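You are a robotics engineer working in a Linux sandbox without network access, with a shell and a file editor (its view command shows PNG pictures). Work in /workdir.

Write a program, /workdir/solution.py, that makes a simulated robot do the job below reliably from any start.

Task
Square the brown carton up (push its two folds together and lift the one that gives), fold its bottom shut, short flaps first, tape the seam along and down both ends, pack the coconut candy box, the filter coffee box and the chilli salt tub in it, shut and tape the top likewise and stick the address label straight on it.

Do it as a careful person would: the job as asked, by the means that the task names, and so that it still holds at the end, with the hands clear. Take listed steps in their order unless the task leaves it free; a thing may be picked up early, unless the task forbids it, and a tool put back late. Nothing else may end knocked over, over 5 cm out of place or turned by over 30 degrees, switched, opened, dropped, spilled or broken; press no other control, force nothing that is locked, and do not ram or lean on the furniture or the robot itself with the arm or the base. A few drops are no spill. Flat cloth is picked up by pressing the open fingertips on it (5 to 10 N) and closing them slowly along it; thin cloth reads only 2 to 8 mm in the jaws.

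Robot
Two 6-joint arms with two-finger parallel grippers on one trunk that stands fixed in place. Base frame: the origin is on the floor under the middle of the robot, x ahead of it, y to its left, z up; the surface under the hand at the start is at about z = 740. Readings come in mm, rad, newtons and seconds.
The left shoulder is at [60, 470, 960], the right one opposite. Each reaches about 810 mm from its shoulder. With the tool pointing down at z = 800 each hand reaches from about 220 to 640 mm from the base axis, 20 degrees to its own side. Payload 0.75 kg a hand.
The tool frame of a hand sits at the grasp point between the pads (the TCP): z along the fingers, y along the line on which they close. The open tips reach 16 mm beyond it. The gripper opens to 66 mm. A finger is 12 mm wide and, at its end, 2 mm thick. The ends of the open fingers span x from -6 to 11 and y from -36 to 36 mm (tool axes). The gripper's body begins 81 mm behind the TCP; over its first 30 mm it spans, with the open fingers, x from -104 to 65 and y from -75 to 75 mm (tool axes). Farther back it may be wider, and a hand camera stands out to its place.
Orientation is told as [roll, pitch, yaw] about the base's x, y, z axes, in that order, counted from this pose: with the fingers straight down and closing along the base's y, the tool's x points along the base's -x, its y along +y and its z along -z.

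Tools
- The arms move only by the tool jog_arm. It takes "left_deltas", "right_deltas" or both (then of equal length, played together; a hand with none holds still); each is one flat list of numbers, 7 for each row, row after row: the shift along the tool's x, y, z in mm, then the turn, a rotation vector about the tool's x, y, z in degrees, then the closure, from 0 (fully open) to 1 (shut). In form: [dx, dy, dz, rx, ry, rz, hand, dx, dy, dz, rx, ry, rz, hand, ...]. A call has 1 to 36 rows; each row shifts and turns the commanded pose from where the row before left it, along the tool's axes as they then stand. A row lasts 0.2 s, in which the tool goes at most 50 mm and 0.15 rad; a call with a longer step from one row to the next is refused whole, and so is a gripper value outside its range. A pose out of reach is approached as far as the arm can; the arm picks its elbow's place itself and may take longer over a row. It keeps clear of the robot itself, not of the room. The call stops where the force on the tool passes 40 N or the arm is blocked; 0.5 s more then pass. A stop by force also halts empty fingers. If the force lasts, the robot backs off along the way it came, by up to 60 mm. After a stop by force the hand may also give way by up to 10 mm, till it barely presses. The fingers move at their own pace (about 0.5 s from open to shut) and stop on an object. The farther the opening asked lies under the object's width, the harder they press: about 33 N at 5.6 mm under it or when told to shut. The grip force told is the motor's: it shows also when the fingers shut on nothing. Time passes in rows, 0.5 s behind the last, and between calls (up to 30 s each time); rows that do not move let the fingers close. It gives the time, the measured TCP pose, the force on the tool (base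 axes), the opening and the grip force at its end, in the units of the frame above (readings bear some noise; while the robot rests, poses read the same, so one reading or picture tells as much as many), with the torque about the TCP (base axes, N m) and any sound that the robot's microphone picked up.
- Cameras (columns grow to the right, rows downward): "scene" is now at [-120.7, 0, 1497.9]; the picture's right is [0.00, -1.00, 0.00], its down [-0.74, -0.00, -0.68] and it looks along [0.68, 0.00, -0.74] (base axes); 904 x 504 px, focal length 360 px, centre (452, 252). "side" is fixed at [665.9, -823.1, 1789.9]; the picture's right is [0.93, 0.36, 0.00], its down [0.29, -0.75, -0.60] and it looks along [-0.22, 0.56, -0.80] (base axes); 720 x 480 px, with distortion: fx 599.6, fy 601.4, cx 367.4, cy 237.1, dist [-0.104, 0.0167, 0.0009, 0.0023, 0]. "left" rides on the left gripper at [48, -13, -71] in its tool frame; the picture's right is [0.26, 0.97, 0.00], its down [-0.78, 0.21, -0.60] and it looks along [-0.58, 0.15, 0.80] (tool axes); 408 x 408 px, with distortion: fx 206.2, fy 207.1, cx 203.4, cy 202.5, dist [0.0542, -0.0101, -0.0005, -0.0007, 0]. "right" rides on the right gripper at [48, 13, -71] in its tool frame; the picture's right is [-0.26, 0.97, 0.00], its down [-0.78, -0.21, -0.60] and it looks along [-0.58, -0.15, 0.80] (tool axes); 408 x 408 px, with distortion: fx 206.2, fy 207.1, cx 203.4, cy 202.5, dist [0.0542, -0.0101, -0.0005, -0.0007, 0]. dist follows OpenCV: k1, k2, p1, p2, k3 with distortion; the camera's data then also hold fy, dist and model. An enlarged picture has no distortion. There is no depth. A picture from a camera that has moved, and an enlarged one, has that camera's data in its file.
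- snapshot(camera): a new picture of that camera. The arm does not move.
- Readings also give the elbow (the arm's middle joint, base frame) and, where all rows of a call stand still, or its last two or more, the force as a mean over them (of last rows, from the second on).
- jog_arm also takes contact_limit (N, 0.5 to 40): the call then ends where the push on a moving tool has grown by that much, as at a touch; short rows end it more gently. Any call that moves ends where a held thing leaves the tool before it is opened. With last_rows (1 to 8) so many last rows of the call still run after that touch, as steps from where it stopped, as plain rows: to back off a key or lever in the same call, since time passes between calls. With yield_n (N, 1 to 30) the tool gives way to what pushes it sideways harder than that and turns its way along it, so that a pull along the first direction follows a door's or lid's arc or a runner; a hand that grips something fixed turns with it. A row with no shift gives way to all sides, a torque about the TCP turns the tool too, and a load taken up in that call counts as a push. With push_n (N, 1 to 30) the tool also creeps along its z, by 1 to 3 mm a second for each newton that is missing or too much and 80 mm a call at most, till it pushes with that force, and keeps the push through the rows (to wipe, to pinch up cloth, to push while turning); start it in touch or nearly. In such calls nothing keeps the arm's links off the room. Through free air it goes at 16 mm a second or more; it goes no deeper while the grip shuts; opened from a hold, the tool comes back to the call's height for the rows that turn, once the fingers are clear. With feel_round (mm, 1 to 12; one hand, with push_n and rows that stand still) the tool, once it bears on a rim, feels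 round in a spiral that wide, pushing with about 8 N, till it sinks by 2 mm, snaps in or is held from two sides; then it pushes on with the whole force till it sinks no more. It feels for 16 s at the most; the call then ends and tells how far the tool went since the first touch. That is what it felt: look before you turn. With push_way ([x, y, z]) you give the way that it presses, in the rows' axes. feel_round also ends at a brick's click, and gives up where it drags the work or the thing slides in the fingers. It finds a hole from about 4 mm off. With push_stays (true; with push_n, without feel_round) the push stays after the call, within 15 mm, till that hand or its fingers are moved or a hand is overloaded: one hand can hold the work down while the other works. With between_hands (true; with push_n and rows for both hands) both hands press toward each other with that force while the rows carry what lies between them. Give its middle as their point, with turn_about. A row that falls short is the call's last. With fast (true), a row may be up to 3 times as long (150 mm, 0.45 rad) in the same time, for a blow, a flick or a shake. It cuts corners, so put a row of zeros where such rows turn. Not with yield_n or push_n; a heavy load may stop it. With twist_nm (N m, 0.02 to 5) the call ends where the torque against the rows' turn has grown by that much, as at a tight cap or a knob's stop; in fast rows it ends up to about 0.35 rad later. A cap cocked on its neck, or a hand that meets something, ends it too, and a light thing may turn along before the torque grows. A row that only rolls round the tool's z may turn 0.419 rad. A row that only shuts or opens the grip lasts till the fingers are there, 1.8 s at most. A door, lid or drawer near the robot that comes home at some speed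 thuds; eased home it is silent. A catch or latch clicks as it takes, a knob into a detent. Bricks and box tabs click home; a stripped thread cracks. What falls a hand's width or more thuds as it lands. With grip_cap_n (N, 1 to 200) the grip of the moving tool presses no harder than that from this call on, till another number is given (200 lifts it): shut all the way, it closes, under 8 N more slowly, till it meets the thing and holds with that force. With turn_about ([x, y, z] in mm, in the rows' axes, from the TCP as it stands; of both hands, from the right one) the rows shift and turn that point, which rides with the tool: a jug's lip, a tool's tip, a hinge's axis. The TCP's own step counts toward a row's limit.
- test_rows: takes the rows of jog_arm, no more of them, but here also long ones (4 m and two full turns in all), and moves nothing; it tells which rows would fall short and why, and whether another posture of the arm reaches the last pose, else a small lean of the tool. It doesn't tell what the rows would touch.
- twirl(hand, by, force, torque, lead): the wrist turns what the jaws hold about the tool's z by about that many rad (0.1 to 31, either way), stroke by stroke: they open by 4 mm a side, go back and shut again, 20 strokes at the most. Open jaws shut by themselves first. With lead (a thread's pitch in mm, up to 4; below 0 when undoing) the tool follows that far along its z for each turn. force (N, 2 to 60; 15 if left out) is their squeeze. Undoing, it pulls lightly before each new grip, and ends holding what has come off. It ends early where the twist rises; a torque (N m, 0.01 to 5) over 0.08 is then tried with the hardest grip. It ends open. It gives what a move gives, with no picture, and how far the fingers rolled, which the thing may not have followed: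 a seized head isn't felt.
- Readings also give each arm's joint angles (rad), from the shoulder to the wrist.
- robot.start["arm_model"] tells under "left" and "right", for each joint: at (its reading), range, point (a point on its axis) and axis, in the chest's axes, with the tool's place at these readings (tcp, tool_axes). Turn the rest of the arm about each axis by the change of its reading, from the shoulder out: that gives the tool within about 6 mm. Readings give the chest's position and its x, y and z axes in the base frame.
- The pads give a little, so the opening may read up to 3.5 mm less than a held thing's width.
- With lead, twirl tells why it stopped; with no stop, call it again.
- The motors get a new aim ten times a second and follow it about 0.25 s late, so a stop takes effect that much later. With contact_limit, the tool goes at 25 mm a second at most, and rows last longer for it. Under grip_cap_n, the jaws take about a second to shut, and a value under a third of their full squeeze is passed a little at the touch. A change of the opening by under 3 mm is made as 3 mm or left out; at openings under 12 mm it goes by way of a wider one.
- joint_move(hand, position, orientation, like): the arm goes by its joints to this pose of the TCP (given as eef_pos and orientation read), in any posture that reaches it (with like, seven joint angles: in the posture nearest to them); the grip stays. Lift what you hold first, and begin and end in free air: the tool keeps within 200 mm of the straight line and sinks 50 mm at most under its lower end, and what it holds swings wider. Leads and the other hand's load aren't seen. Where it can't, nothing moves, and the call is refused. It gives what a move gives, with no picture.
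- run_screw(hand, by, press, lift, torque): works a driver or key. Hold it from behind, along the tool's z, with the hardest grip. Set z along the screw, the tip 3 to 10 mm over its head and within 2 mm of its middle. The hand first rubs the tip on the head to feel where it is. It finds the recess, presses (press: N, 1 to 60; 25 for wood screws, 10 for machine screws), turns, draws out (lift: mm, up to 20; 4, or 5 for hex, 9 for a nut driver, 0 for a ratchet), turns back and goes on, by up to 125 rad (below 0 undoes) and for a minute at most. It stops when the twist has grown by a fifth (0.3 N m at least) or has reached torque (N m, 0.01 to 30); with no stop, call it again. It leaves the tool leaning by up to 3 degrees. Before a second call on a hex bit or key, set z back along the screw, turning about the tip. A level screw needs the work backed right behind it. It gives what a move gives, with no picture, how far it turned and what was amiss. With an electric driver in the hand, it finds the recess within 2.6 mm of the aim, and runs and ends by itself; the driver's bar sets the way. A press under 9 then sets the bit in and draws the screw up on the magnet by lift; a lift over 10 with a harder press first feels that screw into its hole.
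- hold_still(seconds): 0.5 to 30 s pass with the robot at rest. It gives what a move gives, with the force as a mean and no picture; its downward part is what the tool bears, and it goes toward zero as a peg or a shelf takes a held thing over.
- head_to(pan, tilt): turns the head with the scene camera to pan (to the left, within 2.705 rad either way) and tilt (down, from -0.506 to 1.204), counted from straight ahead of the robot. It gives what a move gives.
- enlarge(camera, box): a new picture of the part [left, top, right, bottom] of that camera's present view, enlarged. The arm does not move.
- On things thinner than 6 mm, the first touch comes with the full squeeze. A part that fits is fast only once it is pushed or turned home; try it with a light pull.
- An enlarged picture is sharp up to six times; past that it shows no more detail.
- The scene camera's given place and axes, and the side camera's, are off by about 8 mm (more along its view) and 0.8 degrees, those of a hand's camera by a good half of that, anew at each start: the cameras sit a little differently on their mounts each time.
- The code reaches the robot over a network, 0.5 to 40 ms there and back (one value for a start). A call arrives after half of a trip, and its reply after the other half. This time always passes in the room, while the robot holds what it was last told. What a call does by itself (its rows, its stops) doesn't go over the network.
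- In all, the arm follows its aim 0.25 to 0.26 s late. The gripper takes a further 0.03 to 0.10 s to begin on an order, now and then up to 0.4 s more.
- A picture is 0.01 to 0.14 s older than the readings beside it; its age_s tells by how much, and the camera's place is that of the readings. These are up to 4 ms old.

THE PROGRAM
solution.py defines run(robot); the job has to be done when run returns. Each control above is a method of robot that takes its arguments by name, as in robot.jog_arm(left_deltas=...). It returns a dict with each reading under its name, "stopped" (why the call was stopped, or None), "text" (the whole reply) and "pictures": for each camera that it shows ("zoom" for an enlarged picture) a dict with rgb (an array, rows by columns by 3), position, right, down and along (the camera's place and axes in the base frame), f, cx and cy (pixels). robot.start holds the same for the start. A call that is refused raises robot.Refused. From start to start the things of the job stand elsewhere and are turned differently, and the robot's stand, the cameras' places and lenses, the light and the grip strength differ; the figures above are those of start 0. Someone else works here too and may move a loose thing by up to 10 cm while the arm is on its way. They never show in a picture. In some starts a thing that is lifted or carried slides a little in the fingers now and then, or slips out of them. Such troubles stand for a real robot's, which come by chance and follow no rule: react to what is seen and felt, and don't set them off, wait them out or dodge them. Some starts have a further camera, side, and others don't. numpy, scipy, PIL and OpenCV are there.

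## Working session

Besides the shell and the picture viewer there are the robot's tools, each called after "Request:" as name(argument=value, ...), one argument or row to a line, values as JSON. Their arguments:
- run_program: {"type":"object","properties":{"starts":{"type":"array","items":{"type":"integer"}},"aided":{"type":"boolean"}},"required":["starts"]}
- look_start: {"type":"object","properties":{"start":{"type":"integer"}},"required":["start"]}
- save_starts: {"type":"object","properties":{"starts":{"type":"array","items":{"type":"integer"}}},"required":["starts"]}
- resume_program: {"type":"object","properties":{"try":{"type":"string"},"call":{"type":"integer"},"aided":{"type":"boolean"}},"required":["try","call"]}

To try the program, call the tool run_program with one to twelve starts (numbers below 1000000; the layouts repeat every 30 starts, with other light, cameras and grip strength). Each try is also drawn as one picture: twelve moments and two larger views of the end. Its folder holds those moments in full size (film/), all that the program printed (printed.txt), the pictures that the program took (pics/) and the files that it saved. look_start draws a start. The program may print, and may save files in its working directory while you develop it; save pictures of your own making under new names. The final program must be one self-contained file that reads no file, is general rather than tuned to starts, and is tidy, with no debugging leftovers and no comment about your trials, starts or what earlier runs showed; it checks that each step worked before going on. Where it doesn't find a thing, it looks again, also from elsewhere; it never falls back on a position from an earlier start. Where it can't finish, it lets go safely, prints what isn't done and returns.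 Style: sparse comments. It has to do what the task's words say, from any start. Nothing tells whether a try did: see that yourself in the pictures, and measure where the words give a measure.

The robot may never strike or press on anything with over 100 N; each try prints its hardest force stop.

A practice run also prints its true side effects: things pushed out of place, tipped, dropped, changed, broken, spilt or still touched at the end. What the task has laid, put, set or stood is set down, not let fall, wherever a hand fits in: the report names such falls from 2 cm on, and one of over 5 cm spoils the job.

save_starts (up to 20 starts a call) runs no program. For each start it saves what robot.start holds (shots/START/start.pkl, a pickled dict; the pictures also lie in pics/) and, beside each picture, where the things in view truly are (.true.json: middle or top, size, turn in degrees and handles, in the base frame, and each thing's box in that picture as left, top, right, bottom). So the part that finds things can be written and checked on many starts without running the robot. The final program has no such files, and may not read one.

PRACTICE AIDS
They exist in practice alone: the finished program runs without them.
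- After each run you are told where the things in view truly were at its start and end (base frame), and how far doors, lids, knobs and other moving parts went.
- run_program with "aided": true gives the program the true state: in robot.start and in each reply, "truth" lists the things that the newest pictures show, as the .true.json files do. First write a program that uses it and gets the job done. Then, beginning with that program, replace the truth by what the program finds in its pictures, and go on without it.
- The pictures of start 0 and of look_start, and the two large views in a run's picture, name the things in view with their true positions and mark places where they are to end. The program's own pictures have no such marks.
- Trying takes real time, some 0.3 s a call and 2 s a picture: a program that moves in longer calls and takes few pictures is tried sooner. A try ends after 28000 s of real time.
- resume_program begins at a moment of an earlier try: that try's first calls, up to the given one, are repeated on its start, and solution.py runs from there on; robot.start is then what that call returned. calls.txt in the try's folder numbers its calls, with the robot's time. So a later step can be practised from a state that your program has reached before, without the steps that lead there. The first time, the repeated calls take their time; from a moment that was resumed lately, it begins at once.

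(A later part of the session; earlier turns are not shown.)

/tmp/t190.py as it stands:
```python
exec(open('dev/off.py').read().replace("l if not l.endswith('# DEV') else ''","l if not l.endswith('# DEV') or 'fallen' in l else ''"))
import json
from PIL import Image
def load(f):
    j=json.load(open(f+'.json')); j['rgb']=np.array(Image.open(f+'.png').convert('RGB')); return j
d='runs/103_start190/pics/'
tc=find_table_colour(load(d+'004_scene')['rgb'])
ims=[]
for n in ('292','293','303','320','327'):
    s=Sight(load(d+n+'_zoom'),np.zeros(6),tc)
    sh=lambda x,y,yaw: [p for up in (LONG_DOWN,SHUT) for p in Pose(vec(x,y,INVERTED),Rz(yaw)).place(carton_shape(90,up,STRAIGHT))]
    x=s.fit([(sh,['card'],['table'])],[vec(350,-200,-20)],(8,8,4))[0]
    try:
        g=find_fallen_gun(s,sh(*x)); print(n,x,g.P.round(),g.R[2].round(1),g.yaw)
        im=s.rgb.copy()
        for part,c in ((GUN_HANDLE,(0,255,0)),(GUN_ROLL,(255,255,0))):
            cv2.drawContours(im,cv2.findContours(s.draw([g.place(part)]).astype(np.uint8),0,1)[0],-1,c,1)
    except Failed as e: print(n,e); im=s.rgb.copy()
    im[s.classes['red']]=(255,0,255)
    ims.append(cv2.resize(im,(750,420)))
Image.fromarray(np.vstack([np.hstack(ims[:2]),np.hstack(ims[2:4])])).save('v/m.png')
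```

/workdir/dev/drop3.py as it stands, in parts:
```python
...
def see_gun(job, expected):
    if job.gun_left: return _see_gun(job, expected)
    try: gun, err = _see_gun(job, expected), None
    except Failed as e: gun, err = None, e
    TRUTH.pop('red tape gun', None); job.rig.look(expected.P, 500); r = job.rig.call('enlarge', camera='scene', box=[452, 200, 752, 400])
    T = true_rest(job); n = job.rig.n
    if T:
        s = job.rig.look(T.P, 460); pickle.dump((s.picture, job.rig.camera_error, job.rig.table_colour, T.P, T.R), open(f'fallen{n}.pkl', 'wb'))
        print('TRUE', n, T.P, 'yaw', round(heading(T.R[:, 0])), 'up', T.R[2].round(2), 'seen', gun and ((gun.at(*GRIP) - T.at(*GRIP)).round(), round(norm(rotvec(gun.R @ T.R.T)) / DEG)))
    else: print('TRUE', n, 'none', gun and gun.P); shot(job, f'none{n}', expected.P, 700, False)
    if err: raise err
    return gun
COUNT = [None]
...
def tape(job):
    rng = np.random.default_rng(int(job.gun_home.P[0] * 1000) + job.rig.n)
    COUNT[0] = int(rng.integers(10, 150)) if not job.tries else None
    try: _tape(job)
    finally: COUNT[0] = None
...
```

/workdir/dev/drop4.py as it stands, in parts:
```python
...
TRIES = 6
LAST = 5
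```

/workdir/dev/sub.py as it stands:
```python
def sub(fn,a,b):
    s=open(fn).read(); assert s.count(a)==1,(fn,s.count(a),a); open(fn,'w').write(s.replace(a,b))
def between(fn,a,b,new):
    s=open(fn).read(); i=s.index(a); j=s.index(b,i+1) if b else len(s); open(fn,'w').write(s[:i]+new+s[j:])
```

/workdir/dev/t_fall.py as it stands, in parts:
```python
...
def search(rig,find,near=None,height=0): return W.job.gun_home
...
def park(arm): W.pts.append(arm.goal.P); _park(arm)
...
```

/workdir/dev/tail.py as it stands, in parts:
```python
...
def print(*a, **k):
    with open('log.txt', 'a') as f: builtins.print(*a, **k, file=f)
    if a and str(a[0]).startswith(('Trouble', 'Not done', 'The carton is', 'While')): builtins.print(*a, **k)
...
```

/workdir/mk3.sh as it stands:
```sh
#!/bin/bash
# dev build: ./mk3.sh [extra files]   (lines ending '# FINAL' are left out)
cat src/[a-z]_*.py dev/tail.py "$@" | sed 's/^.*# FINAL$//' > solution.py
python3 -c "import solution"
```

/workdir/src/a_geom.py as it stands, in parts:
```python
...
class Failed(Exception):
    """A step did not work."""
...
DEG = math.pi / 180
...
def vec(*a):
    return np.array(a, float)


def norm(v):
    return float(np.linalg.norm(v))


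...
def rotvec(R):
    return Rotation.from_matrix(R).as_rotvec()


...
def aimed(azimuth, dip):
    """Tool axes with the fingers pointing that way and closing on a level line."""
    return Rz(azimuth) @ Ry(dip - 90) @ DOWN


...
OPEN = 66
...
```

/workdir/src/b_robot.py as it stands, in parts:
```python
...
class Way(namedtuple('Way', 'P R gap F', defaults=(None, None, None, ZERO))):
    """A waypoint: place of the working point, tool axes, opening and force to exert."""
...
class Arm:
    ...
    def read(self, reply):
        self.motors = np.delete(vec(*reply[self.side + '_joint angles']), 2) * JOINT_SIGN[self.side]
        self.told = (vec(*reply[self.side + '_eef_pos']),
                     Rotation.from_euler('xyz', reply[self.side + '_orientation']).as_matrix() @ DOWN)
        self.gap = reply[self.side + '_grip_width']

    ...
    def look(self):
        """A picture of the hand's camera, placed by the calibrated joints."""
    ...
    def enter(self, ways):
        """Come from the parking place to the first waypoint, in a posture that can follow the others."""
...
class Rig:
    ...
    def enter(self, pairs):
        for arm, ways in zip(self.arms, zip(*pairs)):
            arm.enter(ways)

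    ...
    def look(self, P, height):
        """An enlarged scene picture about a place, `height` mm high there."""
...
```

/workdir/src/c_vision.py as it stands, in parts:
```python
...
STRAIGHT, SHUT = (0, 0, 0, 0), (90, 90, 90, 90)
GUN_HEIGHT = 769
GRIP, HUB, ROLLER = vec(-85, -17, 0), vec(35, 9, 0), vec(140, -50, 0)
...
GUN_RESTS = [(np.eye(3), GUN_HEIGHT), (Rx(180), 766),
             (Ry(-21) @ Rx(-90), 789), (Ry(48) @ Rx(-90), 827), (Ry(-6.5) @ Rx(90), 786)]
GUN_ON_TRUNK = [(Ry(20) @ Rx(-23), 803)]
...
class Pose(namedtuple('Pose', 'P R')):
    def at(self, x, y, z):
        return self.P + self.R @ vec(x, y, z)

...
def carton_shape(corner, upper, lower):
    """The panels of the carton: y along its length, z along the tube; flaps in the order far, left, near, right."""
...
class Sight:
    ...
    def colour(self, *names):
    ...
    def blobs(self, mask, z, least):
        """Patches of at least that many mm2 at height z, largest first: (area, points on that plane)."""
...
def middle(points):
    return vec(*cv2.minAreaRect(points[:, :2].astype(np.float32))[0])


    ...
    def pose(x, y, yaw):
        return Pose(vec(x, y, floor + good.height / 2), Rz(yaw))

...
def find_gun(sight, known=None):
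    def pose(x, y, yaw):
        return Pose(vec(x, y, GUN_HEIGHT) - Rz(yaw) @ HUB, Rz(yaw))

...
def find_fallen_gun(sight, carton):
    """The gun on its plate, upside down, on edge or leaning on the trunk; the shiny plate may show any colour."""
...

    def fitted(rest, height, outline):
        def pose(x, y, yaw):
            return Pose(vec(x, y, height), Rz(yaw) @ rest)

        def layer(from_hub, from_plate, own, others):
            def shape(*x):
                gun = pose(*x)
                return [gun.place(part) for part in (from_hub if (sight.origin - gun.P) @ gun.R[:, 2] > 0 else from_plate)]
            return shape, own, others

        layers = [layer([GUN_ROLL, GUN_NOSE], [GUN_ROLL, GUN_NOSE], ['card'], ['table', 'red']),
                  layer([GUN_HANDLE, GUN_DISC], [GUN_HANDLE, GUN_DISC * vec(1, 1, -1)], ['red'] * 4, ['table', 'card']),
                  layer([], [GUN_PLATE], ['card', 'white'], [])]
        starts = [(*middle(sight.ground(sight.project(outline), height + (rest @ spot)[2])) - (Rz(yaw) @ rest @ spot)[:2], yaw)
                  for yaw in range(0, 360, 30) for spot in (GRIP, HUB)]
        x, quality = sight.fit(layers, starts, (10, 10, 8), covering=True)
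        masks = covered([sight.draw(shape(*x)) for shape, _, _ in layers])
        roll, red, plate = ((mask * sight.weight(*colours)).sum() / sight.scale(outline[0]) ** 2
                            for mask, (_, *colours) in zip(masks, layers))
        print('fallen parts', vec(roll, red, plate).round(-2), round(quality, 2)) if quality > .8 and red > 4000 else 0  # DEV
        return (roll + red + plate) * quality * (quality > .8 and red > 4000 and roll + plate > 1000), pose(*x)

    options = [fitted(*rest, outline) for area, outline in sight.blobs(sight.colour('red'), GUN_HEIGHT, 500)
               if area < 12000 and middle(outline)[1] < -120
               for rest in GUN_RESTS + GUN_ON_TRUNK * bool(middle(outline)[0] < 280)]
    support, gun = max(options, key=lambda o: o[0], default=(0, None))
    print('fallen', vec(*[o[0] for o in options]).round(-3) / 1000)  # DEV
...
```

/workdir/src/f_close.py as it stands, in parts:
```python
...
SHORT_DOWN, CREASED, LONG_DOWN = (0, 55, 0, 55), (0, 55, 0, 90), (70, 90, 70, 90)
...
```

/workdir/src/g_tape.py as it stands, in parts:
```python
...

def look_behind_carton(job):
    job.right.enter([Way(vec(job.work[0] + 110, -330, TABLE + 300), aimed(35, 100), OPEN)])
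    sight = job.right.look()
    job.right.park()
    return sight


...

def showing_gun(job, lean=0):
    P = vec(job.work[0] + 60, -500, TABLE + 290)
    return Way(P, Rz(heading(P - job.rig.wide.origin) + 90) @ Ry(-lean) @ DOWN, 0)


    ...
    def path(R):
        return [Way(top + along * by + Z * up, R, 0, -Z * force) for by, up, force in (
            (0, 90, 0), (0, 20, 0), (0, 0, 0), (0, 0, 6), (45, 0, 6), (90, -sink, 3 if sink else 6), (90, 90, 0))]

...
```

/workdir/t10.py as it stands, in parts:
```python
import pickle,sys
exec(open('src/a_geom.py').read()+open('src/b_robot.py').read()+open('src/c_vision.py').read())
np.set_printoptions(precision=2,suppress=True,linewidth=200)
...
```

```bash
cd /workdir && python3 - <<'E'
import sys; sys.path.insert(0,'dev')
from sub import *
sub('src/c_vision.py',"""        return (roll + red + plate) * quality * (quality > .8 and red > 4000 and roll + plate > 1000), pose(*x)

    options = [fitted(*rest, outline) for area, outline in sight.blobs(sight.colour('red'), GUN_HEIGHT, 500)
               if area < 12000 and middle(outline)[1] < -120
               for rest in GUN_RESTS + GUN_ON_TRUNK * bool(middle(outline)[0] < 280)]
""","""        may_be_floor = at_edge(outline) and roll + plate < 1000
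        return (roll + red + plate) * quality * (quality > .8 and red > 4000 and not may_be_floor), pose(*x)

    options = [fitted(*rest, outline) for area, outline in sight.blobs(sight.colour('red'), GUN_HEIGHT, 500)
               if area < 12000 and middle(outline)[1] < -120 for rest in GUN_RESTS + GUN_ON_TRUNK * at_edge(outline)]
""")
sub('src/c_vision.py',"""    def fitted(rest, height, outline):
""","""    def at_edge(outline):
        return bool(middle(outline)[0] < 280)

    def fitted(rest, height, outline):
""")
sub('src/c_vision.py',"print('fallen parts', vec(","print('fallen parts', middle(outline).round(), vec(")
E
python3 /tmp/t190.py | tail -22; python3 dev/falltest.py 105 | tail -40 | cut -c1-150; grep -n "def find_table_edge" -A16 src/c_vision.py
```

```text
fallen parts [ 201. -358.] [-1100. 11000.     0.] 0.81
fallen [0. 0. 0. 0. 0. 0. 0. 0. 0. 0. 0. 0.]
303 the tape gun is not seen
fallen parts [ 200. -508.] [   0. 7400.    0.] 1.0
fallen parts [ 200. -508.] [-400. 7400.    0.] 0.85
fallen parts [ 200. -508.] [-300. 6400.    0.] 0.84
fallen parts [ 202. -355.] [  -0. 6100.    0.] 0.93
fallen [0. 0. 0. 0. 0. 0. 0. 0. 0. 0. 0. 0.]
320 the tape gun is not seen
fallen parts [ 199. -508.] [  -0. 6400.    0.] 0.94
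fallen parts [ 199. -508.] [-100. 5500.    0.] 0.95
fallen parts [ 199. -508.] [-1000.  9500.     0.] 0.81
fallen parts [ 201. -352.] [-400. 6100.    0.] 0.8
fallen parts [ 201. -352.] [-100. 5400.    0.] 0.9
fallen parts [ 201. -352.] [-1100.  9800.     0.] 0.8
fallen parts [ 202. -133.] [-300. 5600.    0.] 0.89
fallen parts [ 202. -133.] [-100. 5200.    0.] 0.88
fallen parts [ 202. -133.] [-200. 4700.    0.] 0.87
fallen parts [ 202. -133.] [  -0. 4300.    0.] 0.99
fallen parts [ 202. -133.] [-200. 6700.    0.] 0.94
fallen [0. 0. 0. 0. 0. 0. 0. 0. 0. 0. 0. 0. 0. 0. 0. 0. 0. 0.]
327 the tape gun is not seen
fallen parts [ 312. -617.] [ 5300. 35300.     0.] 0.93
fallen parts [ 312. -617.] [ 1900. 19500.  2700.] 0.81
fallen parts [ 435. -566.] [ 5900. 39700.     0.] 0.93
fallen parts [ 435. -566.] [ 2100. 22100.  3000.] 0.81
fallen [38. 19.  0.  0.  0. 42. 22.  0.  0.  0.]
      105_start1/fallen236.pkl 769.0 [ 0. -0.  1.] [-8.  1.  0.] [-7.  0. -0.] 0 4s
fallen [0. 0. 0. 0. 0.]
  BAD 105_start12/fallen286.pkl 769.0 [-0. -0.  1.] none 2s
fallen parts [ 441. -459.] [ 6400. 12100.     0.] 0.91
fallen parts [ 441. -459.] [    0. 11500.     0.] 0.86
fallen parts [ 441. -459.] [    0. 11400.     0.] 0.87
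fallen parts [ 441. -459.] [2400. 9600.  800.] 0.82
fallen parts [ 441. -459.] [    0. 11200.   100.] 0.88
fallen [17. 10. 10. 10. 10.]
      105_start12/fallen296.pkl 769.0 [ 0. -0.  1.] [ 9.  2. -0.] [8. 2. 0.] 0 2s
fallen parts [ 279. -371.] [    0. 11200.     0.] 0.92
fallen parts [ 279. -371.] [  800. 11900.   100.] 0.9
fallen parts [ 279. -371.] [   -0. 10500.     0.] 0.85
fallen parts [ 279. -371.] [    0. 10200.     0.] 0.94
fallen [0. 0. 0. 0. 0. 0.]
  BAD 105_start14/fallen257.pkl 767.0 [ 0.1 -0.  -1. ] none 3s
fallen parts [ 296. -441.] [ 1000. 19300.  6000.] 0.93
fallen parts [ 444. -510.] [ 1200. 22900.  7000.] 0.93
fallen [ 0. 25.  0.  0.  0.  0. 29.  0.  0.  0.]
      105_start14/fallen340.pkl 767.0 [ 0.1 -0.  -1. ] [1. 5. 4.] [ 1.  1. -3.] 4 5s
fallen [0. 0. 0. 0. 0.]
  BAD 105_start21/fallen285.pkl 767.0 [ 0.1 -0.  -1. ] none 2s
fallen [0. 0. 0. 0. 0. 0. 0. 0. 0. 0. 0.]
  BAD 105_start21/fallen311.pkl 767.0 [ 0.1  0.1 -1. ] none 5s
400:def find_table_edge(sight):
401-    """The x of the table's near edge where the carton is worked on; the blue rim below it shows 20 mm nearer."""
402-    xs, ys = np.mgrid[150:450:2., -620:350:10.]
403-    u = sight.project(np.dstack([xs, ys, np.full_like(xs, TABLE)])).astype(np.float32)
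404-    blue = cv2.remap(sight.colour('table').astype(np.uint8), u[..., 0], u[..., 1], cv2.INTER_NEAREST)
405-    solid = cv2.erode(blue, np.ones((5, 1), np.uint8))
406-    seen = solid.any(0)
407-    if seen.sum() < 20:
408-        raise Failed('the table is not seen')
409-    lines = [xs[solid.argmax(0), 0][seen] - slope * (ys[0, seen] - WORK_Y) for slope in np.linspace(-.2, .2, 41)]
410-    edges = max(lines, key=lambda e: (np.abs(e - np.percentile(e, 25)) < 4).sum())
411-    return float(np.percentile(edges, 25)) + 16
```

```bash
cd /workdir && python3 - <<'E'
import sys; sys.path.insert(0,'dev')
from sub import *
sub('src/c_vision.py',"""    def at_edge(outline):
        return bool(middle(outline)[0] < 280)

""","")
sub('src/c_vision.py',"may_be_floor = at_edge(outline) and","may_be_floor = middle(outline)[0] < 240 and")
sub('src/c_vision.py',"""< -120 for rest in GUN_RESTS + GUN_ON_TRUNK * at_edge(outline)]
""","""< -120
               for rest in GUN_RESTS + GUN_ON_TRUNK * bool(middle(outline)[0] < 280)]
""")
E
python3 /tmp/t190.py | grep -v "^fallen"; python3 dev/falltest.py 105 094| grep -v "^fallen" | cut -c1-150; cat src/d_start.py | sed -n 112,200p; grep -E "TRUE|gun room|DROP|FAILED" runs/105_start21/log.txt | cut -c1-160
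```

```text
292 the tape gun is not seen
293 the tape gun is not seen
303 the tape gun is not seen
320 the tape gun is not seen
327 the tape gun is not seen
      094_start10/fallen236.pkl 789.0 [ 0.4 -0.9 -0. ] [-8.  3.  1.] [-7.  3. -1.] 1 10s
  BAD 094_start10/fallen288.pkl 799.0 [-0.3 -0.2 -0.9] [-21.   1.   7.] [-184. -115.    2.] 154 11s
      094_start13/fallen395.pkl 767.0 [ 0.1  0.  -1. ] [-0. -3.  4.] [ 1. -3. -3.] 4 5s
      094_start13/fallen469.pkl 789.0 [ 0.4 -0.9  0. ] [-3. -0. -1.] [-2.  0.  0.] 1 2s
      094_start17/fallen241.pkl 767.0 [ 0.1  0.  -1. ] [ 6. -2.  5.] [ 5. -4. -3.] 4 5s
      094_start2/fallen272.pkl 769.0 [ 0. -0.  1.] [-9.  6. -0.] [-9.  6.  0.] 0 5s
  BAD 094_start2/fallen322.pkl 767.0 [ 0.1 -0.  -1. ] [-13.  13.   7.] [-6. 72. -0.] 179 5s
      094_start20/fallen241.pkl 767.0 [ 0.1 -0.  -1. ] [-0.  2.  7.] [-2. -3. -4.] 6 5s
      094_start27/fallen228.pkl 789.0 [ 0.4 -0.9 -0. ] [-5.  1. -1.] [-6.  1.  0.] 0 4s
      094_start27/fallen290.pkl 767.0 [ 0.1 -0.  -1. ] [-4.  2.  4.] [-3. -3. -3.] 6 6s
      094_start27/fallen309.pkl 767.0 [ 0.1 -0.  -1. ] [-3.  2.  4.] [-2. -2. -3.] 6 6s
      094_start27/fallen328.pkl 767.0 [ 0.1 -0.  -1. ] [-5.  3.  4.] [-4. -3. -3.] 5 6s
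      094_start8/fallen229.pkl 789.0 [ 0.4 -0.9  0. ] [ 3.  5. -0.] [3. 4. 0.] 0 4s
  BAD 094_start8/fallen288.pkl 785.0 [ 0.4 -0.9  0. ] [-3. 13. 12.] [3. 5. 1.] 7 7s
      094_start8/fallen339.pkl 769.0 [ 0. -0.  1.] [-1.  8. -0.] [1. 7. 0.] 1 6s
  BAD 094_start8/fallen399.pkl 761.0 [ 0.9  0.3 -0.3] none 3s
      105_start1/fallen236.pkl 769.0 [ 0. -0.  1.] [-8.  1.  0.] [-7.  0. -0.] 0 4s
  BAD 105_start12/fallen286.pkl 769.0 [-0. -0.  1.] none 2s
      105_start12/fallen296.pkl 769.0 [ 0. -0.  1.] [ 9.  2. -0.] [8. 2. 0.] 0 2s
      105_start14/fallen257.pkl 767.0 [ 0.1 -0.  -1. ] [1. 4. 4.] [ 1. -0. -3.] 4 2s
      105_start14/fallen340.pkl 767.0 [ 0.1 -0.  -1. ] [1. 5. 4.] [ 1.  1. -3.] 4 5s
  BAD 105_start21/fallen285.pkl 767.0 [ 0.1 -0.  -1. ] none 2s
  BAD 105_start21/fallen311.pkl 767.0 [ 0.1  0.1 -1. ] none 4s
class Job:
    """What is known of the things, and how often the present step has been tried."""

    def __init__(self, rig):
        self.rig, self.left, self.right = rig, rig.left, rig.right
        self.edge = self.work = self.lying = self.box = self.label = None
        self.gun = self.gun_home = self.gun_left = self.carried = None
        self.goods, self.packed, self.sightings, self.touches = {}, [], [], []
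        self.errors = np.zeros(len(EXPECTED_ERROR))
        self.folded, self.taped, self.tries = False, False, 0


def obstacles(job, but=None, carton=True):
    """Blocks to keep clear of: goods, the label and its feeder, the tape gun and the standing carton."""
    gun, label = job.gun_home, job.label
    blocks = [(pose, vec(*good[2:5]) / 2) for good, pose in job.goods.items() if good != but]
    blocks += [(label, vec(58, 39, 4)), (Pose(label.at(26, 0, -35), label.R), vec(61, 62, 38)),
               (Pose(gun.at(0, -25, 0), gun.R), vec(155, 22, 18))]
    blocks += [(Pose(gun.at(*HUB), Rz(a)), vec(54, 22, 26)) for a in (0, 45, 90, 135)]
    return blocks + [(job.box, vec(88, 118, 135))] * bool(carton and job.box)


def see_flat(job):
    x, y, yaw = search(job.rig, find_flat)
    job.lying = vec(x, y, yaw, 2, 0)
    return Pose(vec(x, y, TABLE), Rz(yaw))


def see_label(job):
    near = job.label and job.label.P
    job.label = search(job.rig, lambda sight: find_label(sight, LABEL_HEIGHT, lambda p: p[1] > -50), near)
    return job.label


def see_goods(job):
    """Look for the goods that are not packed yet."""
    carton = job.box.place(carton_shape(90, STRAIGHT, SHUT)) if job.box else lying_shape(*job.lying)
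    ignored = [*carton, job.gun_home.place(np.vstack([GUN_HANDLE, GUN_ROLL]))]
    known = {good.name: pose.P for good, pose in job.goods.items()}
    job.goods = dict(search(job.rig, lambda sight: find_good(sight, good, ignored), known.get(good.name))
                     for good in GOODS if all(good.name != other.name for other in job.packed))


def survey(job):
    rig = job.rig
    calibrate(job)
    job.edge = search(rig, find_table_edge)
    job.work = vec(np.clip(job.edge + 90, 365, 410), WORK_Y, TABLE)
    job.gun_home = job.gun_left = search(rig, find_gun)
    see_flat(job)
    see_label(job)
    see_goods(job)
    compare(job); print('edge', job.edge)  # DEV
gun room 15 1 [0 0 1]
DROP at [425 -500 1030]
  FAILED call 229 t 293 l [5 -1 3] F[-1 2 20] w66 r [2 1 4] F[-8 0 -4] w37 | true [364 -218 871] 2.0 tilt 90 wall 91.3 bot [90, 90, 90, 92] top [0, 0, 1, 0] ['t
TRUE 259 none [491.7 -355.1 766]
gun room 0 -3.97 [0 0 -1]
TRUE 285 [468 -394 767] yaw -13 up [0.07 -0.02 -1] seen (array([-10, -4, 4]), 4)
gun room -18 -3.35 [0 0 -1]
TRUE 311 [449 -441 767] yaw -35 up [0.05 0.07 -1] seen (array([-9, -6, 5]), 5)
gun room -18 -1.22 [0 0 -1]
TRUE 321 none [414.1 -493.3 766]
gun room -18 1 [0 0 -1]
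gun room 15 1 [0 0 1]
```

```bash
cd /workdir && python3 - <<'E'
import sys; sys.path.insert(0,'dev')
from sub import *
s=open('src/g_tape.py').read()
a=s.index('def look_behind_carton'); b=s.index('def showing_gun')
s=s[:a]+'''def look_down(job, x, y):
    """A picture from the right hand, held that far from the work place."""
    job.right.enter([Way(job.work + vec(x, y, 300), aimed(35, 100), OPEN)])
    sight = job.right.look()
    job.right.park()
    return sight


def see_gun(job, expected):
    """A fallen gun may lie behind or beside the carton, where the hand sees more of it than the head."""
    if job.gun_left:
        return search(job.rig, lambda sight: find_gun(sight, expected), expected.P)
    find = partial(find_fallen_gun, carton=job.box.place(carton_shape(90, LONG_DOWN, STRAIGHT)))
    for turn in range(3):
        place = (None, (110, -110), (-10, -190))[(job.tries // 2 + turn) % 3]
        with suppress(Failed):
            return find(look_down(job, *place)) if place else search(job.rig, find, expected.P, 460)
    raise Failed('the tape gun is not seen')


'''+s[b:]
open('src/g_tape.py','w').write(s)
E
sed -n 1,30p src/a_geom.py
```

```text
"""Erects a carton, tapes its bottom, packs three goods, tapes its top and labels it.

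Lengths are in mm, forces in N, angles in degrees except for joints.
"""
import math
import re
from collections import namedtuple
from contextlib import contextmanager, suppress

import cv2
import numpy as np
from scipy.optimize import least_squares
from scipy.spatial.transform import Rotation


class Failed(Exception):
    """A step did not work."""


TROUBLES = Failed, ValueError, ArithmeticError, cv2.error


# ---------------------------------------------------------------- geometry

X, Y, Z = np.eye(3)
ZERO = np.zeros(3)
DEG = math.pi / 180
DOWN = np.diag([-1., 1., -1.])
```

```bash
cd /workdir && sed -i 's/^from contextlib import contextmanager, suppress$/from contextlib import contextmanager, suppress\nfrom functools import partial/' src/a_geom.py && python3 - <<'E'
s=open('dev/drop3.py').read()
s=s.replace("""    if err: raise err
""","""    for place in ((110, -110), (-10, -190)):
        try:
            sight = look_down(job, *place); Image.fromarray(sight.rgb).save(f'hand{job.rig.n}.png')
            g = find_fallen_gun(sight, job.box.place(carton_shape(90, LONG_DOWN, STRAIGHT))); T2 = T or gun
            print('HAND', place, T2 and ((g.at(*GRIP) - T2.at(*GRIP)).round(), round(norm(rotvec(g.R @ T2.R.T)) / DEG)))
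        except Failed as e: print('HAND', place, e)
    if err: raise err
""").replace("rng.integers(10, 150)","rng.choice([*range(10, 60), *range(165, 215)])")
open('dev/drop5.py','w').write(s+"LAST = 5\n")
E
./mk3.sh dev/drop5.py && echo ok; python3 dev/t_fall.py 60 | tail -3
```

```text
ok
Counter({('ok', False): 60})
```

Request:
run_program(
  starts=[2,7,13,20,26,29],
  aided=true,
)

```text
start 2: the program ran to its end; ended at 528 s after 429 calls; force stops 0; side effects: none; picture: runs/106_start2/film.png
truly, at the start (base frame, mm): brown carton middle [408.0, -171.0, 742.0], turned -75.0 degrees; coconut candy box middle [336.0, 39.0, 757.0], turned 159.0 degrees; brown carton inside top [365.0, -182.0, 823.0], turned -75.0 degrees; filter coffee box middle [336.0, 148.0, 760.0], turned -160.0 degrees; chilli salt tub middle [367.0, 297.0, 763.0], turned 79.0 degrees; address label middle [566.0, 101.0, 815.0], turned -111.0 degrees; brown carton left bottom flap middle [316.0, -164.0, 748.0], turned to 0.0 degrees (shut 90.0, open 0.0); brown carton front bottom flap middle [320.0, -194.0, 742.0], turned to 0.0 degrees (shut 90.0, open 0.0); brown carton left wall middle [400.0, -142.0, 748.0], turned to 2.0 degrees (shut 90.0, open 0.0); brown carton back bottom flap middle [361.0, -349.0, 751.0], turned to 0.0 degrees (shut 90.0, open 0.0); brown carton back wall middle [449.0, -325.0, 751.0], turned to 178.0 degrees (shut 90.0, open 0.0); brown carton left top flap middle [485.0, -119.0, 748.0], turned to 0.0 degrees (shut 90.0, open 0.0); brown carton right bottom flap middle [372.0, -377.0, 745.0], turned to -0.0 degrees (shut 90.0, open 0.0); brown carton front top flap middle [496.0, -148.0, 742.0], turned to 0.0 degrees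 (shut 90.0, open 0.0); brown carton right wall middle [457.0, -355.0, 745.0], turned to 2.0 degrees (shut 90.0, open 0.0); brown carton back top flap middle [537.0, -302.0, 751.0], turned to 0.0 degrees (shut 90.0, open 0.0)
truly, at the end (base frame, mm): brown carton middle [292.0, -220.0, 871.0], turned -93.0 degrees; coconut candy box middle [336.0, 43.0, 757.0], turned 160.0 degrees; brown carton inside top [373.0, -224.0, 916.0], turned -93.0 degrees; filter coffee box middle [336.0, 148.0, 760.0], turned -160.0 degrees; chilli salt tub middle [367.0, 297.0, 763.0], turned 79.0 degrees; address label middle [566.0, 101.0, 815.0], turned -111.0 degrees; brown carton right wall middle [367.0, -334.0, 871.0], turned to 91.4 degrees (shut 90.0, open 0.0); brown carton left wall middle [380.0, -111.0, 871.0], turned to 91.4 degrees (shut 90.0, open 0.0); brown carton right bottom flap middle [368.0, -293.0, 917.0], turned to 91.6 degrees (shut 90.0, open 0.0); brown carton left bottom flap middle [379.0, -151.0, 918.0], turned to 90.0 degrees (shut 90.0, open 0.0); brown carton left top flap middle [380.0, -111.0, 784.0], turned to 0.0 degrees (shut 90.0, open 0.0); brown carton right top flap middle [367.0, -334.0, 784.0], turned to -0.0 degrees (shut 90.0, open 0.0); brown carton front bottom flap middle [332.0, -222.0, 922.0], turned to 90.3 degrees (shut 90.0, open 0.0); brown carton back bottom flap middle [415.0, -222.0, 922.0], turned to 90.3 degrees (shut 90.0, open 0.0); brown carton back wall middle [455.0, -225.0, 871.0], turned to 88.6 degrees (shut 90.0, open 0.0); red tape gun middle [474.0, -526.0, 769.0], turned 34.0 degrees
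truly, parts that move: brown carton left bottom flap turns from 90 (shut) to 0 (open) degrees: 0 at the start, 0 to 107.4 on the way, 90 at the end; brown carton front bottom flap turns from 90 (shut) to 0 (open) degrees: 0 at the start, -0.5 to 90.3 on the way, 90.3 at the end; brown carton left wall turns from 90 (shut) to 0 (open) degrees: 2 at the start, 2 to 135 on the way, 91.4 at the end; brown carton back bottom flap turns from 90 (shut) to 0 (open) degrees: 0 at the start, -0.4 to 90.5 on the way, 90.3 at the end; brown carton back wall turns from 90 (shut) to 0 (open) degrees: 178 at the start, 45 to 178 on the way, 88.6 at the end; brown carton left top flap turns from 90 (shut) to 0 (open) degrees: 0 at the start, 0 to 0 on the way, 0 at the end; brown carton right bottom flap turns from 90 (shut) to 0 (open) degrees: -0 at the start, -0 to 155.2 on the way, 91.6 at the end; brown carton front top flap turns from 90 (shut) to 0 (open) degrees: 0 at the start, -1.3 to 1.1 on the way, 0.7 at the end
Trouble taping the bottom: the tape does not cover the seam and both ends.

start 7: the program ran to its end; ended at 549 s after 433 calls; force stops 0; side effects: none; picture: runs/106_start7/film.png
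truly, at the start (base frame, mm): brown carton middle [347.0, -118.0, 742.0], turned -95.0 degrees; coconut candy box middle [360.0, 52.0, 757.0], turned -9.0 degrees; brown carton inside top [303.0, -114.0, 823.0], turned -95.0 degrees; filter coffee box middle [318.0, 148.0, 760.0], turned -3.0 degrees; chilli salt tub middle [326.0, 280.0, 763.0], turned 38.0 degrees; address label middle [495.0, 152.0, 815.0], turned -95.0 degrees; label feeder middle [521.0, 150.0, 777.0], turned -95.0 degrees; brown carton left wall middle [350.0, -88.0, 748.0], turned to 2.0 degrees (shut 90.0, open 0.0); brown carton left bottom flap middle [263.0, -80.0, 748.0], turned to 0.0 degrees (shut 90.0, open 0.0); brown carton front bottom flap middle [256.0, -110.0, 742.0], turned to 0.0 degrees (shut 90.0, open 0.0); brown carton left top flap middle [437.0, -95.0, 748.0], turned to 0.0 degrees (shut 90.0, open 0.0); brown carton front top flap middle [438.0, -126.0, 742.0], turned to 0.0 degrees (shut 90.0, open 0.0); brown carton back wall middle [333.0, -277.0, 751.0], turned to 178.0 degrees (shut 90.0, open 0.0); brown carton back bottom flap middle [242.0, -269.0, 751.0], turned to 0.0 degrees (shut 90.0, open 0.0); brown carton back top flap middle [424.0, -285.0, 751.0], turned to 0.0 degrees (shut 90.0, open 0.0); leaflet middle [680.0, -169.0, 873.0], turned -88.0 degrees
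truly, at the end (base frame, mm): brown carton middle [280.0, -217.0, 871.0], turned -92.0 degrees; coconut candy box middle [360.0, 52.0, 757.0], turned -9.0 degrees; brown carton inside top [362.0, -220.0, 916.0], turned -92.0 degrees; filter coffee box middle [318.0, 148.0, 760.0], turned -3.0 degrees; chilli salt tub middle [326.0, 280.0, 763.0], turned 38.0 degrees; address label middle [495.0, 152.0, 815.0], turned -95.0 degrees; brown carton left wall middle [366.0, -106.0, 871.0], turned to 91.2 degrees (shut 90.0, open 0.0); brown carton right wall middle [359.0, -330.0, 871.0], turned to 91.2 degrees (shut 90.0, open 0.0); brown carton left bottom flap middle [365.0, -147.0, 918.0], turned to 90.0 degrees (shut 90.0, open 0.0); brown carton right bottom flap middle [359.0, -289.0, 917.0], turned to 91.8 degrees (shut 90.0, open 0.0); brown carton left top flap middle [366.0, -106.0, 784.0], turned to -0.0 degrees (shut 90.0, open 0.0); brown carton right top flap middle [359.0, -330.0, 784.0], turned to 0.0 degrees (shut 90.0, open 0.0); brown carton back bottom flap middle [403.0, -217.0, 922.0], turned to 90.3 degrees (shut 90.0, open 0.0); brown carton front bottom flap middle [321.0, -218.0, 922.0], turned to 90.3 degrees (shut 90.0, open 0.0); brown carton back wall middle [444.0, -218.0, 871.0], turned to 88.8 degrees (shut 90.0, open 0.0); red tape gun middle [459.0, -540.0, 769.0], turned 3.0 degrees
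truly, parts that move: brown carton left wall turns from 90 (shut) to 0 (open) degrees: 2 at the start, 2 to 135 on the way, 91.2 at the end; brown carton left bottom flap turns from 90 (shut) to 0 (open) degrees: 0 at the start, 0 to 105.9 on the way, 90 at the end; brown carton front bottom flap turns from 90 (shut) to 0 (open) degrees: 0 at the start, 0 to 90.3 on the way, 90.3 at the end; brown carton left top flap turns from 90 (shut) to 0 (open) degrees: 0 at the start, 0 to 0 on the way, -0 at the end; brown carton front top flap turns from 90 (shut) to 0 (open) degrees: 0 at the start, -1.1 to 0.8 on the way, 0.1 at the end; brown carton back wall turns from 90 (shut) to 0 (open) degrees: 178 at the start, 45 to 178 on the way, 88.8 at the end; brown carton back bottom flap turns from 90 (shut) to 0 (open) degrees: 0 at the start, 0 to 90.6 on the way, 90.3 at the end; brown carton back top flap turns from 90 (shut) to 0 (open) degrees: 0 at the start, -0.1 to 1.9 on the way, 0.8 at the end
Trouble taping the bottom: the tape gun has slipped out of the fingers.

start 13: the program ran to its end; ended at 747 s after 596 calls; force stops 0; side effects: none; picture: runs/106_start13/film.png
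truly, at the start (base frame, mm): brown carton middle [317.0, -172.0, 742.0], turned -91.0 degrees; coconut candy box middle [488.0, 19.0, 757.0], turned -22.0 degrees; brown carton inside top [273.0, -171.0, 823.0], turned -91.0 degrees; filter coffee box middle [253.0, 222.0, 760.0], turned 152.0 degrees; chilli salt tub middle [305.0, 68.0, 763.0], turned 34.0 degrees; address label middle [471.0, 181.0, 815.0], turned -80.0 degrees; brown carton left top flap middle [405.0, -143.0, 748.0], turned to 0.0 degrees (shut 90.0, open 0.0); brown carton front top flap middle [409.0, -174.0, 742.0], turned to 0.0 degrees (shut 90.0, open 0.0); brown carton left wall middle [318.0, -142.0, 748.0], turned to 2.0 degrees (shut 90.0, open 0.0); brown carton back top flap middle [406.0, -334.0, 751.0], turned to 0.0 degrees (shut 90.0, open 0.0); brown carton left bottom flap middle [231.0, -140.0, 748.0], turned to 0.0 degrees (shut 90.0, open 0.0); brown carton back wall middle [314.0, -332.0, 751.0], turned to 178.0 degrees (shut 90.0, open 0.0); brown carton front bottom flap middle [226.0, -170.0, 742.0], turned to 0.0 degrees (shut 90.0, open 0.0); brown carton right top flap middle [401.0, -364.0, 745.0], turned to -0.0 degrees (shut 90.0, open 0.0); brown carton right wall middle [314.0, -362.0, 745.0], turned to 2.0 degrees (shut 90.0, open 0.0); label feeder middle [496.0, 185.0, 777.0], turned -80.0 degrees
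truly, at the end (base frame, mm): brown carton middle [289.0, -220.0, 871.0], turned -91.0 degrees; coconut candy box middle [488.0, 19.0, 757.0], turned -22.0 degrees; brown carton inside top [371.0, -222.0, 916.0], turned -91.0 degrees; filter coffee box middle [253.0, 222.0, 760.0], turned 152.0 degrees; chilli salt tub middle [305.0, 68.0, 763.0], turned 34.0 degrees; address label middle [471.0, 181.0, 815.0], turned -80.0 degrees; brown carton left wall middle [374.0, -108.0, 871.0], turned to 91.5 degrees (shut 90.0, open 0.0); brown carton right wall middle [369.0, -332.0, 871.0], turned to 91.5 degrees (shut 90.0, open 0.0); brown carton left bottom flap middle [374.0, -149.0, 918.0], turned to 90.0 degrees (shut 90.0, open 0.0); brown carton right bottom flap middle [368.0, -291.0, 917.0], turned to 91.9 degrees (shut 90.0, open 0.0); brown carton left top flap middle [374.0, -108.0, 784.0], turned to 0.1 degrees (shut 90.0, open 0.0); brown carton right top flap middle [368.0, -332.0, 784.0], turned to -0.1 degrees (shut 90.0, open 0.0); brown carton back bottom flap middle [412.0, -219.0, 922.0], turned to 90.3 degrees (shut 90.0, open 0.0); brown carton front bottom flap middle [330.0, -221.0, 922.0], turned to 90.3 degrees (shut 90.0, open 0.0); red tape gun middle [421.0, -554.0, 769.0], turned 29.0 degrees; brown carton back wall middle [453.0, -220.0, 871.0], turned to 88.5 degrees (shut 90.0, open 0.0)
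truly, parts that move: brown carton left top flap turns from 90 (shut) to 0 (open) degrees: 0 at the start, 0 to 0.1 on the way, 0.1 at the end; brown carton front top flap turns from 90 (shut) to 0 (open) degrees: 0 at the start, -1.4 to 1 on the way, -0.2 at the end; brown carton left wall turns from 90 (shut) to 0 (open) degrees: 2 at the start, 2 to 135 on the way, 91.5 at the end; brown carton back top flap turns from 90 (shut) to 0 (open) degrees: 0 at the start, -0.2 to 2.3 on the way, 1.2 at the end; brown carton left bottom flap turns from 90 (shut) to 0 (open) degrees: 0 at the start, 0 to 107.6 on the way, 90 at the end; brown carton back wall turns from 90 (shut) to 0 (open) degrees: 178 at the start, 45 to 178 on the way, 88.5 at the end; brown carton front bottom flap turns from 90 (shut) to 0 (open) degrees: 0 at the start, 0 to 90.3 on the way, 90.3 at the end; brown carton right top flap turns from 90 (shut) to 0 (open) degrees: -0 at the start, -0.1 to -0 on the way, -0.1 at the end
Trouble taping the bottom: the tape gun has slipped out of the fingers.
Trouble taping the bottom: the handle of the tape gun is not in the fingers.
Trouble taping the bottom: the handle of the tape gun is not in the fingers.
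Trouble taping the bottom: the handle of the tape gun is not in the fingers.

start 20: the program ran to its end; ended at 540 s after 432 calls; force stops 0; side effects: none; picture: runs/106_start20/film.png
truly, at the start (base frame, mm): brown carton middle [354.0, -7.0, 742.0], turned -80.0 degrees; coconut candy box middle [364.0, 169.0, 757.0], turned 8.0 degrees; brown carton inside top [311.0, -15.0, 823.0], turned -80.0 degrees; filter coffee box middle [436.0, 292.0, 760.0], turned 129.0 degrees; chilli salt tub middle [524.0, 111.0, 763.0], turned 138.0 degrees; address label middle [643.0, 207.0, 815.0], turned -98.0 degrees; brown carton left wall middle [349.0, 23.0, 748.0], turned to 2.0 degrees (shut 90.0, open 0.0); brown carton left bottom flap middle [263.0, 7.0, 748.0], turned to 0.0 degrees (shut 90.0, open 0.0); brown carton front bottom flap middle [265.0, -23.0, 742.0], turned to 0.0 degrees (shut 90.0, open 0.0); brown carton back wall middle [383.0, -164.0, 751.0], turned to 178.0 degrees (shut 90.0, open 0.0); brown carton back bottom flap middle [293.0, -181.0, 751.0], turned to 0.0 degrees (shut 90.0, open 0.0); brown carton left top flap middle [435.0, 38.0, 748.0], turned to 0.0 degrees (shut 90.0, open 0.0); brown carton front top flap middle [444.0, 9.0, 742.0], turned to 0.0 degrees (shut 90.0, open 0.0); brown carton back top flap middle [473.0, -148.0, 751.0], turned to 0.0 degrees (shut 90.0, open 0.0); label feeder middle [669.0, 203.0, 777.0], turned -98.0 degrees; leaflet middle [702.0, -138.0, 873.0], turned -90.0 degrees
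truly, at the end (base frame, mm): brown carton middle [285.0, -215.0, 871.0], turned -93.0 degrees; coconut candy box middle [364.0, 169.0, 757.0], turned 8.0 degrees; brown carton inside top [367.0, -220.0, 916.0], turned -93.0 degrees; filter coffee box middle [436.0, 292.0, 760.0], turned 129.0 degrees; chilli salt tub middle [524.0, 111.0, 763.0], turned 138.0 degrees; address label middle [643.0, 207.0, 815.0], turned -98.0 degrees; brown carton left wall middle [374.0, -106.0, 871.0], turned to 92.1 degrees (shut 90.0, open 0.0); brown carton right wall middle [361.0, -329.0, 871.0], turned to 92.1 degrees (shut 90.0, open 0.0); brown carton left bottom flap middle [373.0, -146.0, 918.0], turned to 90.1 degrees (shut 90.0, open 0.0); brown carton right bottom flap middle [362.0, -288.0, 915.0], turned to 94.5 degrees (shut 90.0, open 0.0); brown carton left top flap middle [374.0, -106.0, 784.0], turned to 0.0 degrees (shut 90.0, open 0.0); brown carton right top flap middle [361.0, -329.0, 784.0], turned to -0.0 degrees (shut 90.0, open 0.0); brown carton back bottom flap middle [408.0, -217.0, 922.0], turned to 90.3 degrees (shut 90.0, open 0.0); brown carton front bottom flap middle [326.0, -218.0, 922.0], turned to 90.3 degrees (shut 90.0, open 0.0); brown carton back wall middle [449.0, -219.0, 871.0], turned to 87.9 degrees (shut 90.0, open 0.0); brown carton back top flap middle [448.0, -219.0, 780.0], turned to 1.8 degrees (shut 90.0, open 0.0)
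truly, parts that move: brown carton left wall turns from 90 (shut) to 0 (open) degrees: 2 at the start, 2 to 135 on the way, 92.1 at the end; brown carton left bottom flap turns from 90 (shut) to 0 (open) degrees: 0 at the start, 0 to 106.6 on the way, 90.1 at the end; brown carton front bottom flap turns from 90 (shut) to 0 (open) degrees: 0 at the start, 0 to 90.3 on the way, 90.3 at the end; brown carton back wall turns from 90 (shut) to 0 (open) degrees: 178 at the start, 45 to 178 on the way, 87.9 at the end; brown carton back bottom flap turns from 90 (shut) to 0 (open) degrees: 0 at the start, 0 to 90.8 on the way, 90.3 at the end; brown carton left top flap turns from 90 (shut) to 0 (open) degrees: 0 at the start, 0 to 0 on the way, 0 at the end; brown carton front top flap turns from 90 (shut) to 0 (open) degrees: 0 at the start, -1.2 to 0.7 on the way, -0.2 at the end; brown carton back top flap turns from 90 (shut) to 0 (open) degrees: 0 at the start, 0 to 3.4 on the way, 1.8 at the end
Trouble taping the bottom: the tape gun has slipped out of the fingers.

start 26: the program ran to its end; ended at 391 s after 313 calls; force stops 0; side effects: none; picture: runs/106_start26/film.png
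truly, at the start (base frame, mm): coconut candy box middle [573.0, 41.0, 757.0], turned 162.0 degrees; brown carton inside top [405.0, -120.0, 823.0], turned -90.0 degrees; filter coffee box middle [383.0, 49.0, 760.0], turned -111.0 degrees; chilli salt tub middle [466.0, 280.0, 763.0], turned 131.0 degrees; address label middle [555.0, 160.0, 815.0], turned -90.0 degrees; brown carton back bottom flap middle [359.0, -280.0, 751.0], turned to 0.0 degrees (shut 90.0, open 0.0); brown carton front bottom flap middle [359.0, -120.0, 742.0], turned to 0.0 degrees (shut 90.0, open 0.0); brown carton left bottom flap middle [363.0, -90.0, 748.0], turned to 0.0 degrees (shut 90.0, open 0.0); brown carton back wall middle [450.0, -280.0, 751.0], turned to 178.0 degrees (shut 90.0, open 0.0); brown carton left wall middle [450.0, -90.0, 748.0], turned to 2.0 degrees (shut 90.0, open 0.0); brown carton right bottom flap middle [363.0, -310.0, 745.0], turned to -0.0 degrees (shut 90.0, open 0.0); brown carton right wall middle [450.0, -310.0, 745.0], turned to 2.0 degrees (shut 90.0, open 0.0); brown carton back top flap middle [541.0, -280.0, 751.0], turned to 0.0 degrees (shut 90.0, open 0.0); brown carton front top flap middle [541.0, -120.0, 742.0], turned to 0.0 degrees (shut 90.0, open 0.0); brown carton left top flap middle [537.0, -90.0, 748.0], turned to 0.0 degrees (shut 90.0, open 0.0); brown carton right top flap middle [538.0, -310.0, 745.0], turned to -0.0 degrees (shut 90.0, open 0.0)
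truly, at the end (base frame, mm): brown carton middle [290.0, -211.0, 871.0], turned -91.0 degrees; coconut candy box middle [573.0, 41.0, 757.0], turned 162.0 degrees; brown carton inside top [371.0, -212.0, 916.0], turned -91.0 degrees; filter coffee box middle [387.0, 65.0, 760.0], turned -114.0 degrees; chilli salt tub middle [466.0, 280.0, 763.0], turned 131.0 degrees; address label middle [555.0, 160.0, 815.0], turned -90.0 degrees; brown carton left wall middle [373.0, -101.0, 871.0], turned to 89.3 degrees (shut 90.0, open 0.0); brown carton right wall middle [370.0, -325.0, 871.0], turned to 89.3 degrees (shut 90.0, open 0.0); brown carton left bottom flap middle [372.0, -142.0, 918.0], turned to 90.0 degrees (shut 90.0, open 0.0); brown carton right bottom flap middle [371.0, -284.0, 918.0], turned to 90.2 degrees (shut 90.0, open 0.0); brown carton left top flap middle [373.0, -101.0, 784.0], turned to 0.0 degrees (shut 90.0, open 0.0); brown carton right top flap middle [369.0, -325.0, 784.0], turned to -0.0 degrees (shut 90.0, open 0.0); brown carton front bottom flap middle [330.0, -211.0, 922.0], turned to 90.3 degrees (shut 90.0, open 0.0); brown carton back bottom flap middle [412.0, -215.0, 922.0], turned to 90.3 degrees (shut 90.0, open 0.0); brown carton back wall middle [453.0, -215.0, 871.0], turned to 90.7 degrees (shut 90.0, open 0.0); red tape gun middle [483.0, -536.0, 769.0], turned 10.0 degrees
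truly, parts that move: brown carton back bottom flap turns from 90 (shut) to 0 (open) degrees: 0 at the start, 0 to 90.4 on the way, 90.3 at the end; brown carton front bottom flap turns from 90 (shut) to 0 (open) degrees: 0 at the start, 0 to 90.3 on the way, 90.3 at the end; brown carton left bottom flap turns from 90 (shut) to 0 (open) degrees: 0 at the start, 0 to 107.7 on the way, 90 at the end; brown carton back wall turns from 90 (shut) to 0 (open) degrees: 178 at the start, 45 to 178 on the way, 90.7 at the end; brown carton left wall turns from 90 (shut) to 0 (open) degrees: 2 at the start, 2 to 135 on the way, 89.3 at the end; brown carton right bottom flap turns from 90 (shut) to 0 (open) degrees: -0 at the start, -0 to 155.1 on the way, 90.2 at the end; brown carton right wall turns from 90 (shut) to 0 (open) degrees: 2 at the start, 2 to 135 on the way, 89.3 at the end; brown carton back top flap turns from 90 (shut) to 0 (open) degrees: 0 at the start, -0.2 to 2.9 on the way, 1.2 at the end

start 29: the program ran to its end; ended at 456 s after 366 calls; force stops 0; side effects: none; picture: runs/106_start29/film.png
truly, at the start (base frame, mm): brown carton middle [387.0, -74.0, 742.0], turned -76.0 degrees; coconut candy box middle [374.0, 114.0, 757.0], turned 177.0 degrees; brown carton inside top [344.0, -85.0, 823.0], turned -76.0 degrees; filter coffee box middle [495.0, 301.0, 760.0], turned -157.0 degrees; chilli salt tub middle [333.0, 241.0, 763.0], turned -171.0 degrees; address label middle [539.0, 176.0, 815.0], turned -87.0 degrees; brown carton left bottom flap middle [295.0, -66.0, 748.0], turned to 0.0 degrees (shut 90.0, open 0.0); brown carton front bottom flap middle [298.0, -96.0, 742.0], turned to 0.0 degrees (shut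 90.0, open 0.0); brown carton left wall middle [380.0, -45.0, 748.0], turned to 2.0 degrees (shut 90.0, open 0.0); brown carton back bottom flap middle [337.0, -252.0, 751.0], turned to 0.0 degrees (shut 90.0, open 0.0); brown carton back wall middle [425.0, -230.0, 751.0], turned to 178.0 degrees (shut 90.0, open 0.0); brown carton left top flap middle [465.0, -24.0, 748.0], turned to 0.0 degrees (shut 90.0, open 0.0); brown carton front top flap middle [476.0, -52.0, 742.0], turned to 0.0 degrees (shut 90.0, open 0.0); brown carton back top flap middle [514.0, -208.0, 751.0], turned to 0.0 degrees (shut 90.0, open 0.0); label feeder middle [565.0, 177.0, 777.0], turned -87.0 degrees
truly, at the end (base frame, mm): brown carton middle [287.0, -217.0, 871.0], turned -90.0 degrees; coconut candy box middle [374.0, 114.0, 757.0], turned 177.0 degrees; brown carton inside top [369.0, -217.0, 916.0], turned -90.0 degrees; filter coffee box middle [495.0, 301.0, 760.0], turned -157.0 degrees; chilli salt tub middle [333.0, 241.0, 763.0], turned -171.0 degrees; address label middle [539.0, 176.0, 815.0], turned -87.0 degrees; brown carton left wall middle [370.0, -104.0, 871.0], turned to 90.7 degrees (shut 90.0, open 0.0); brown carton right wall middle [368.0, -328.0, 871.0], turned to 90.7 degrees (shut 90.0, open 0.0); brown carton left bottom flap middle [370.0, -145.0, 918.0], turned to 90.0 degrees (shut 90.0, open 0.0); brown carton right bottom flap middle [368.0, -288.0, 915.0], turned to 94.7 degrees (shut 90.0, open 0.0); brown carton left top flap middle [370.0, -104.0, 784.0], turned to 0.0 degrees (shut 90.0, open 0.0); brown carton right top flap middle [368.0, -328.0, 784.0], turned to -0.0 degrees (shut 90.0, open 0.0); brown carton back bottom flap middle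 [410.0, -215.0, 922.0], turned to 90.3 degrees (shut 90.0, open 0.0); brown carton front bottom flap middle [328.0, -217.0, 922.0], turned to 90.3 degrees (shut 90.0, open 0.0); brown carton back wall middle [451.0, -216.0, 871.0], turned to 89.3 degrees (shut 90.0, open 0.0); red tape gun middle [499.0, -499.0, 769.0], turned 17.0 degrees
truly, parts that move: brown carton left bottom flap turns from 90 (shut) to 0 (open) degrees: 0 at the start, 0 to 106.7 on the way, 90 at the end; brown carton front bottom flap turns from 90 (shut) to 0 (open) degrees: 0 at the start, 0 to 90.3 on the way, 90.3 at the end; brown carton left wall turns from 90 (shut) to 0 (open) degrees: 2 at the start, 2 to 135 on the way, 90.7 at the end; brown carton back bottom flap turns from 90 (shut) to 0 (open) degrees: 0 at the start, 0 to 90.7 on the way, 90.3 at the end; brown carton back wall turns from 90 (shut) to 0 (open) degrees: 178 at the start, 45 to 178 on the way, 89.3 at the end; brown carton left top flap turns from 90 (shut) to 0 (open) degrees: 0 at the start, 0 to 0 on the way, 0 at the end; brown carton front top flap turns from 90 (shut) to 0 (open) degrees: 0 at the start, -0.9 to 0.9 on the way, 0.1 at the end; brown carton back top flap turns from 90 (shut) to 0 (open) degrees: 0 at the start, -0.3 to 1.9 on the way, 1 at the end
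Trouble taping the bottom: the tape gun is not back in its place.
```

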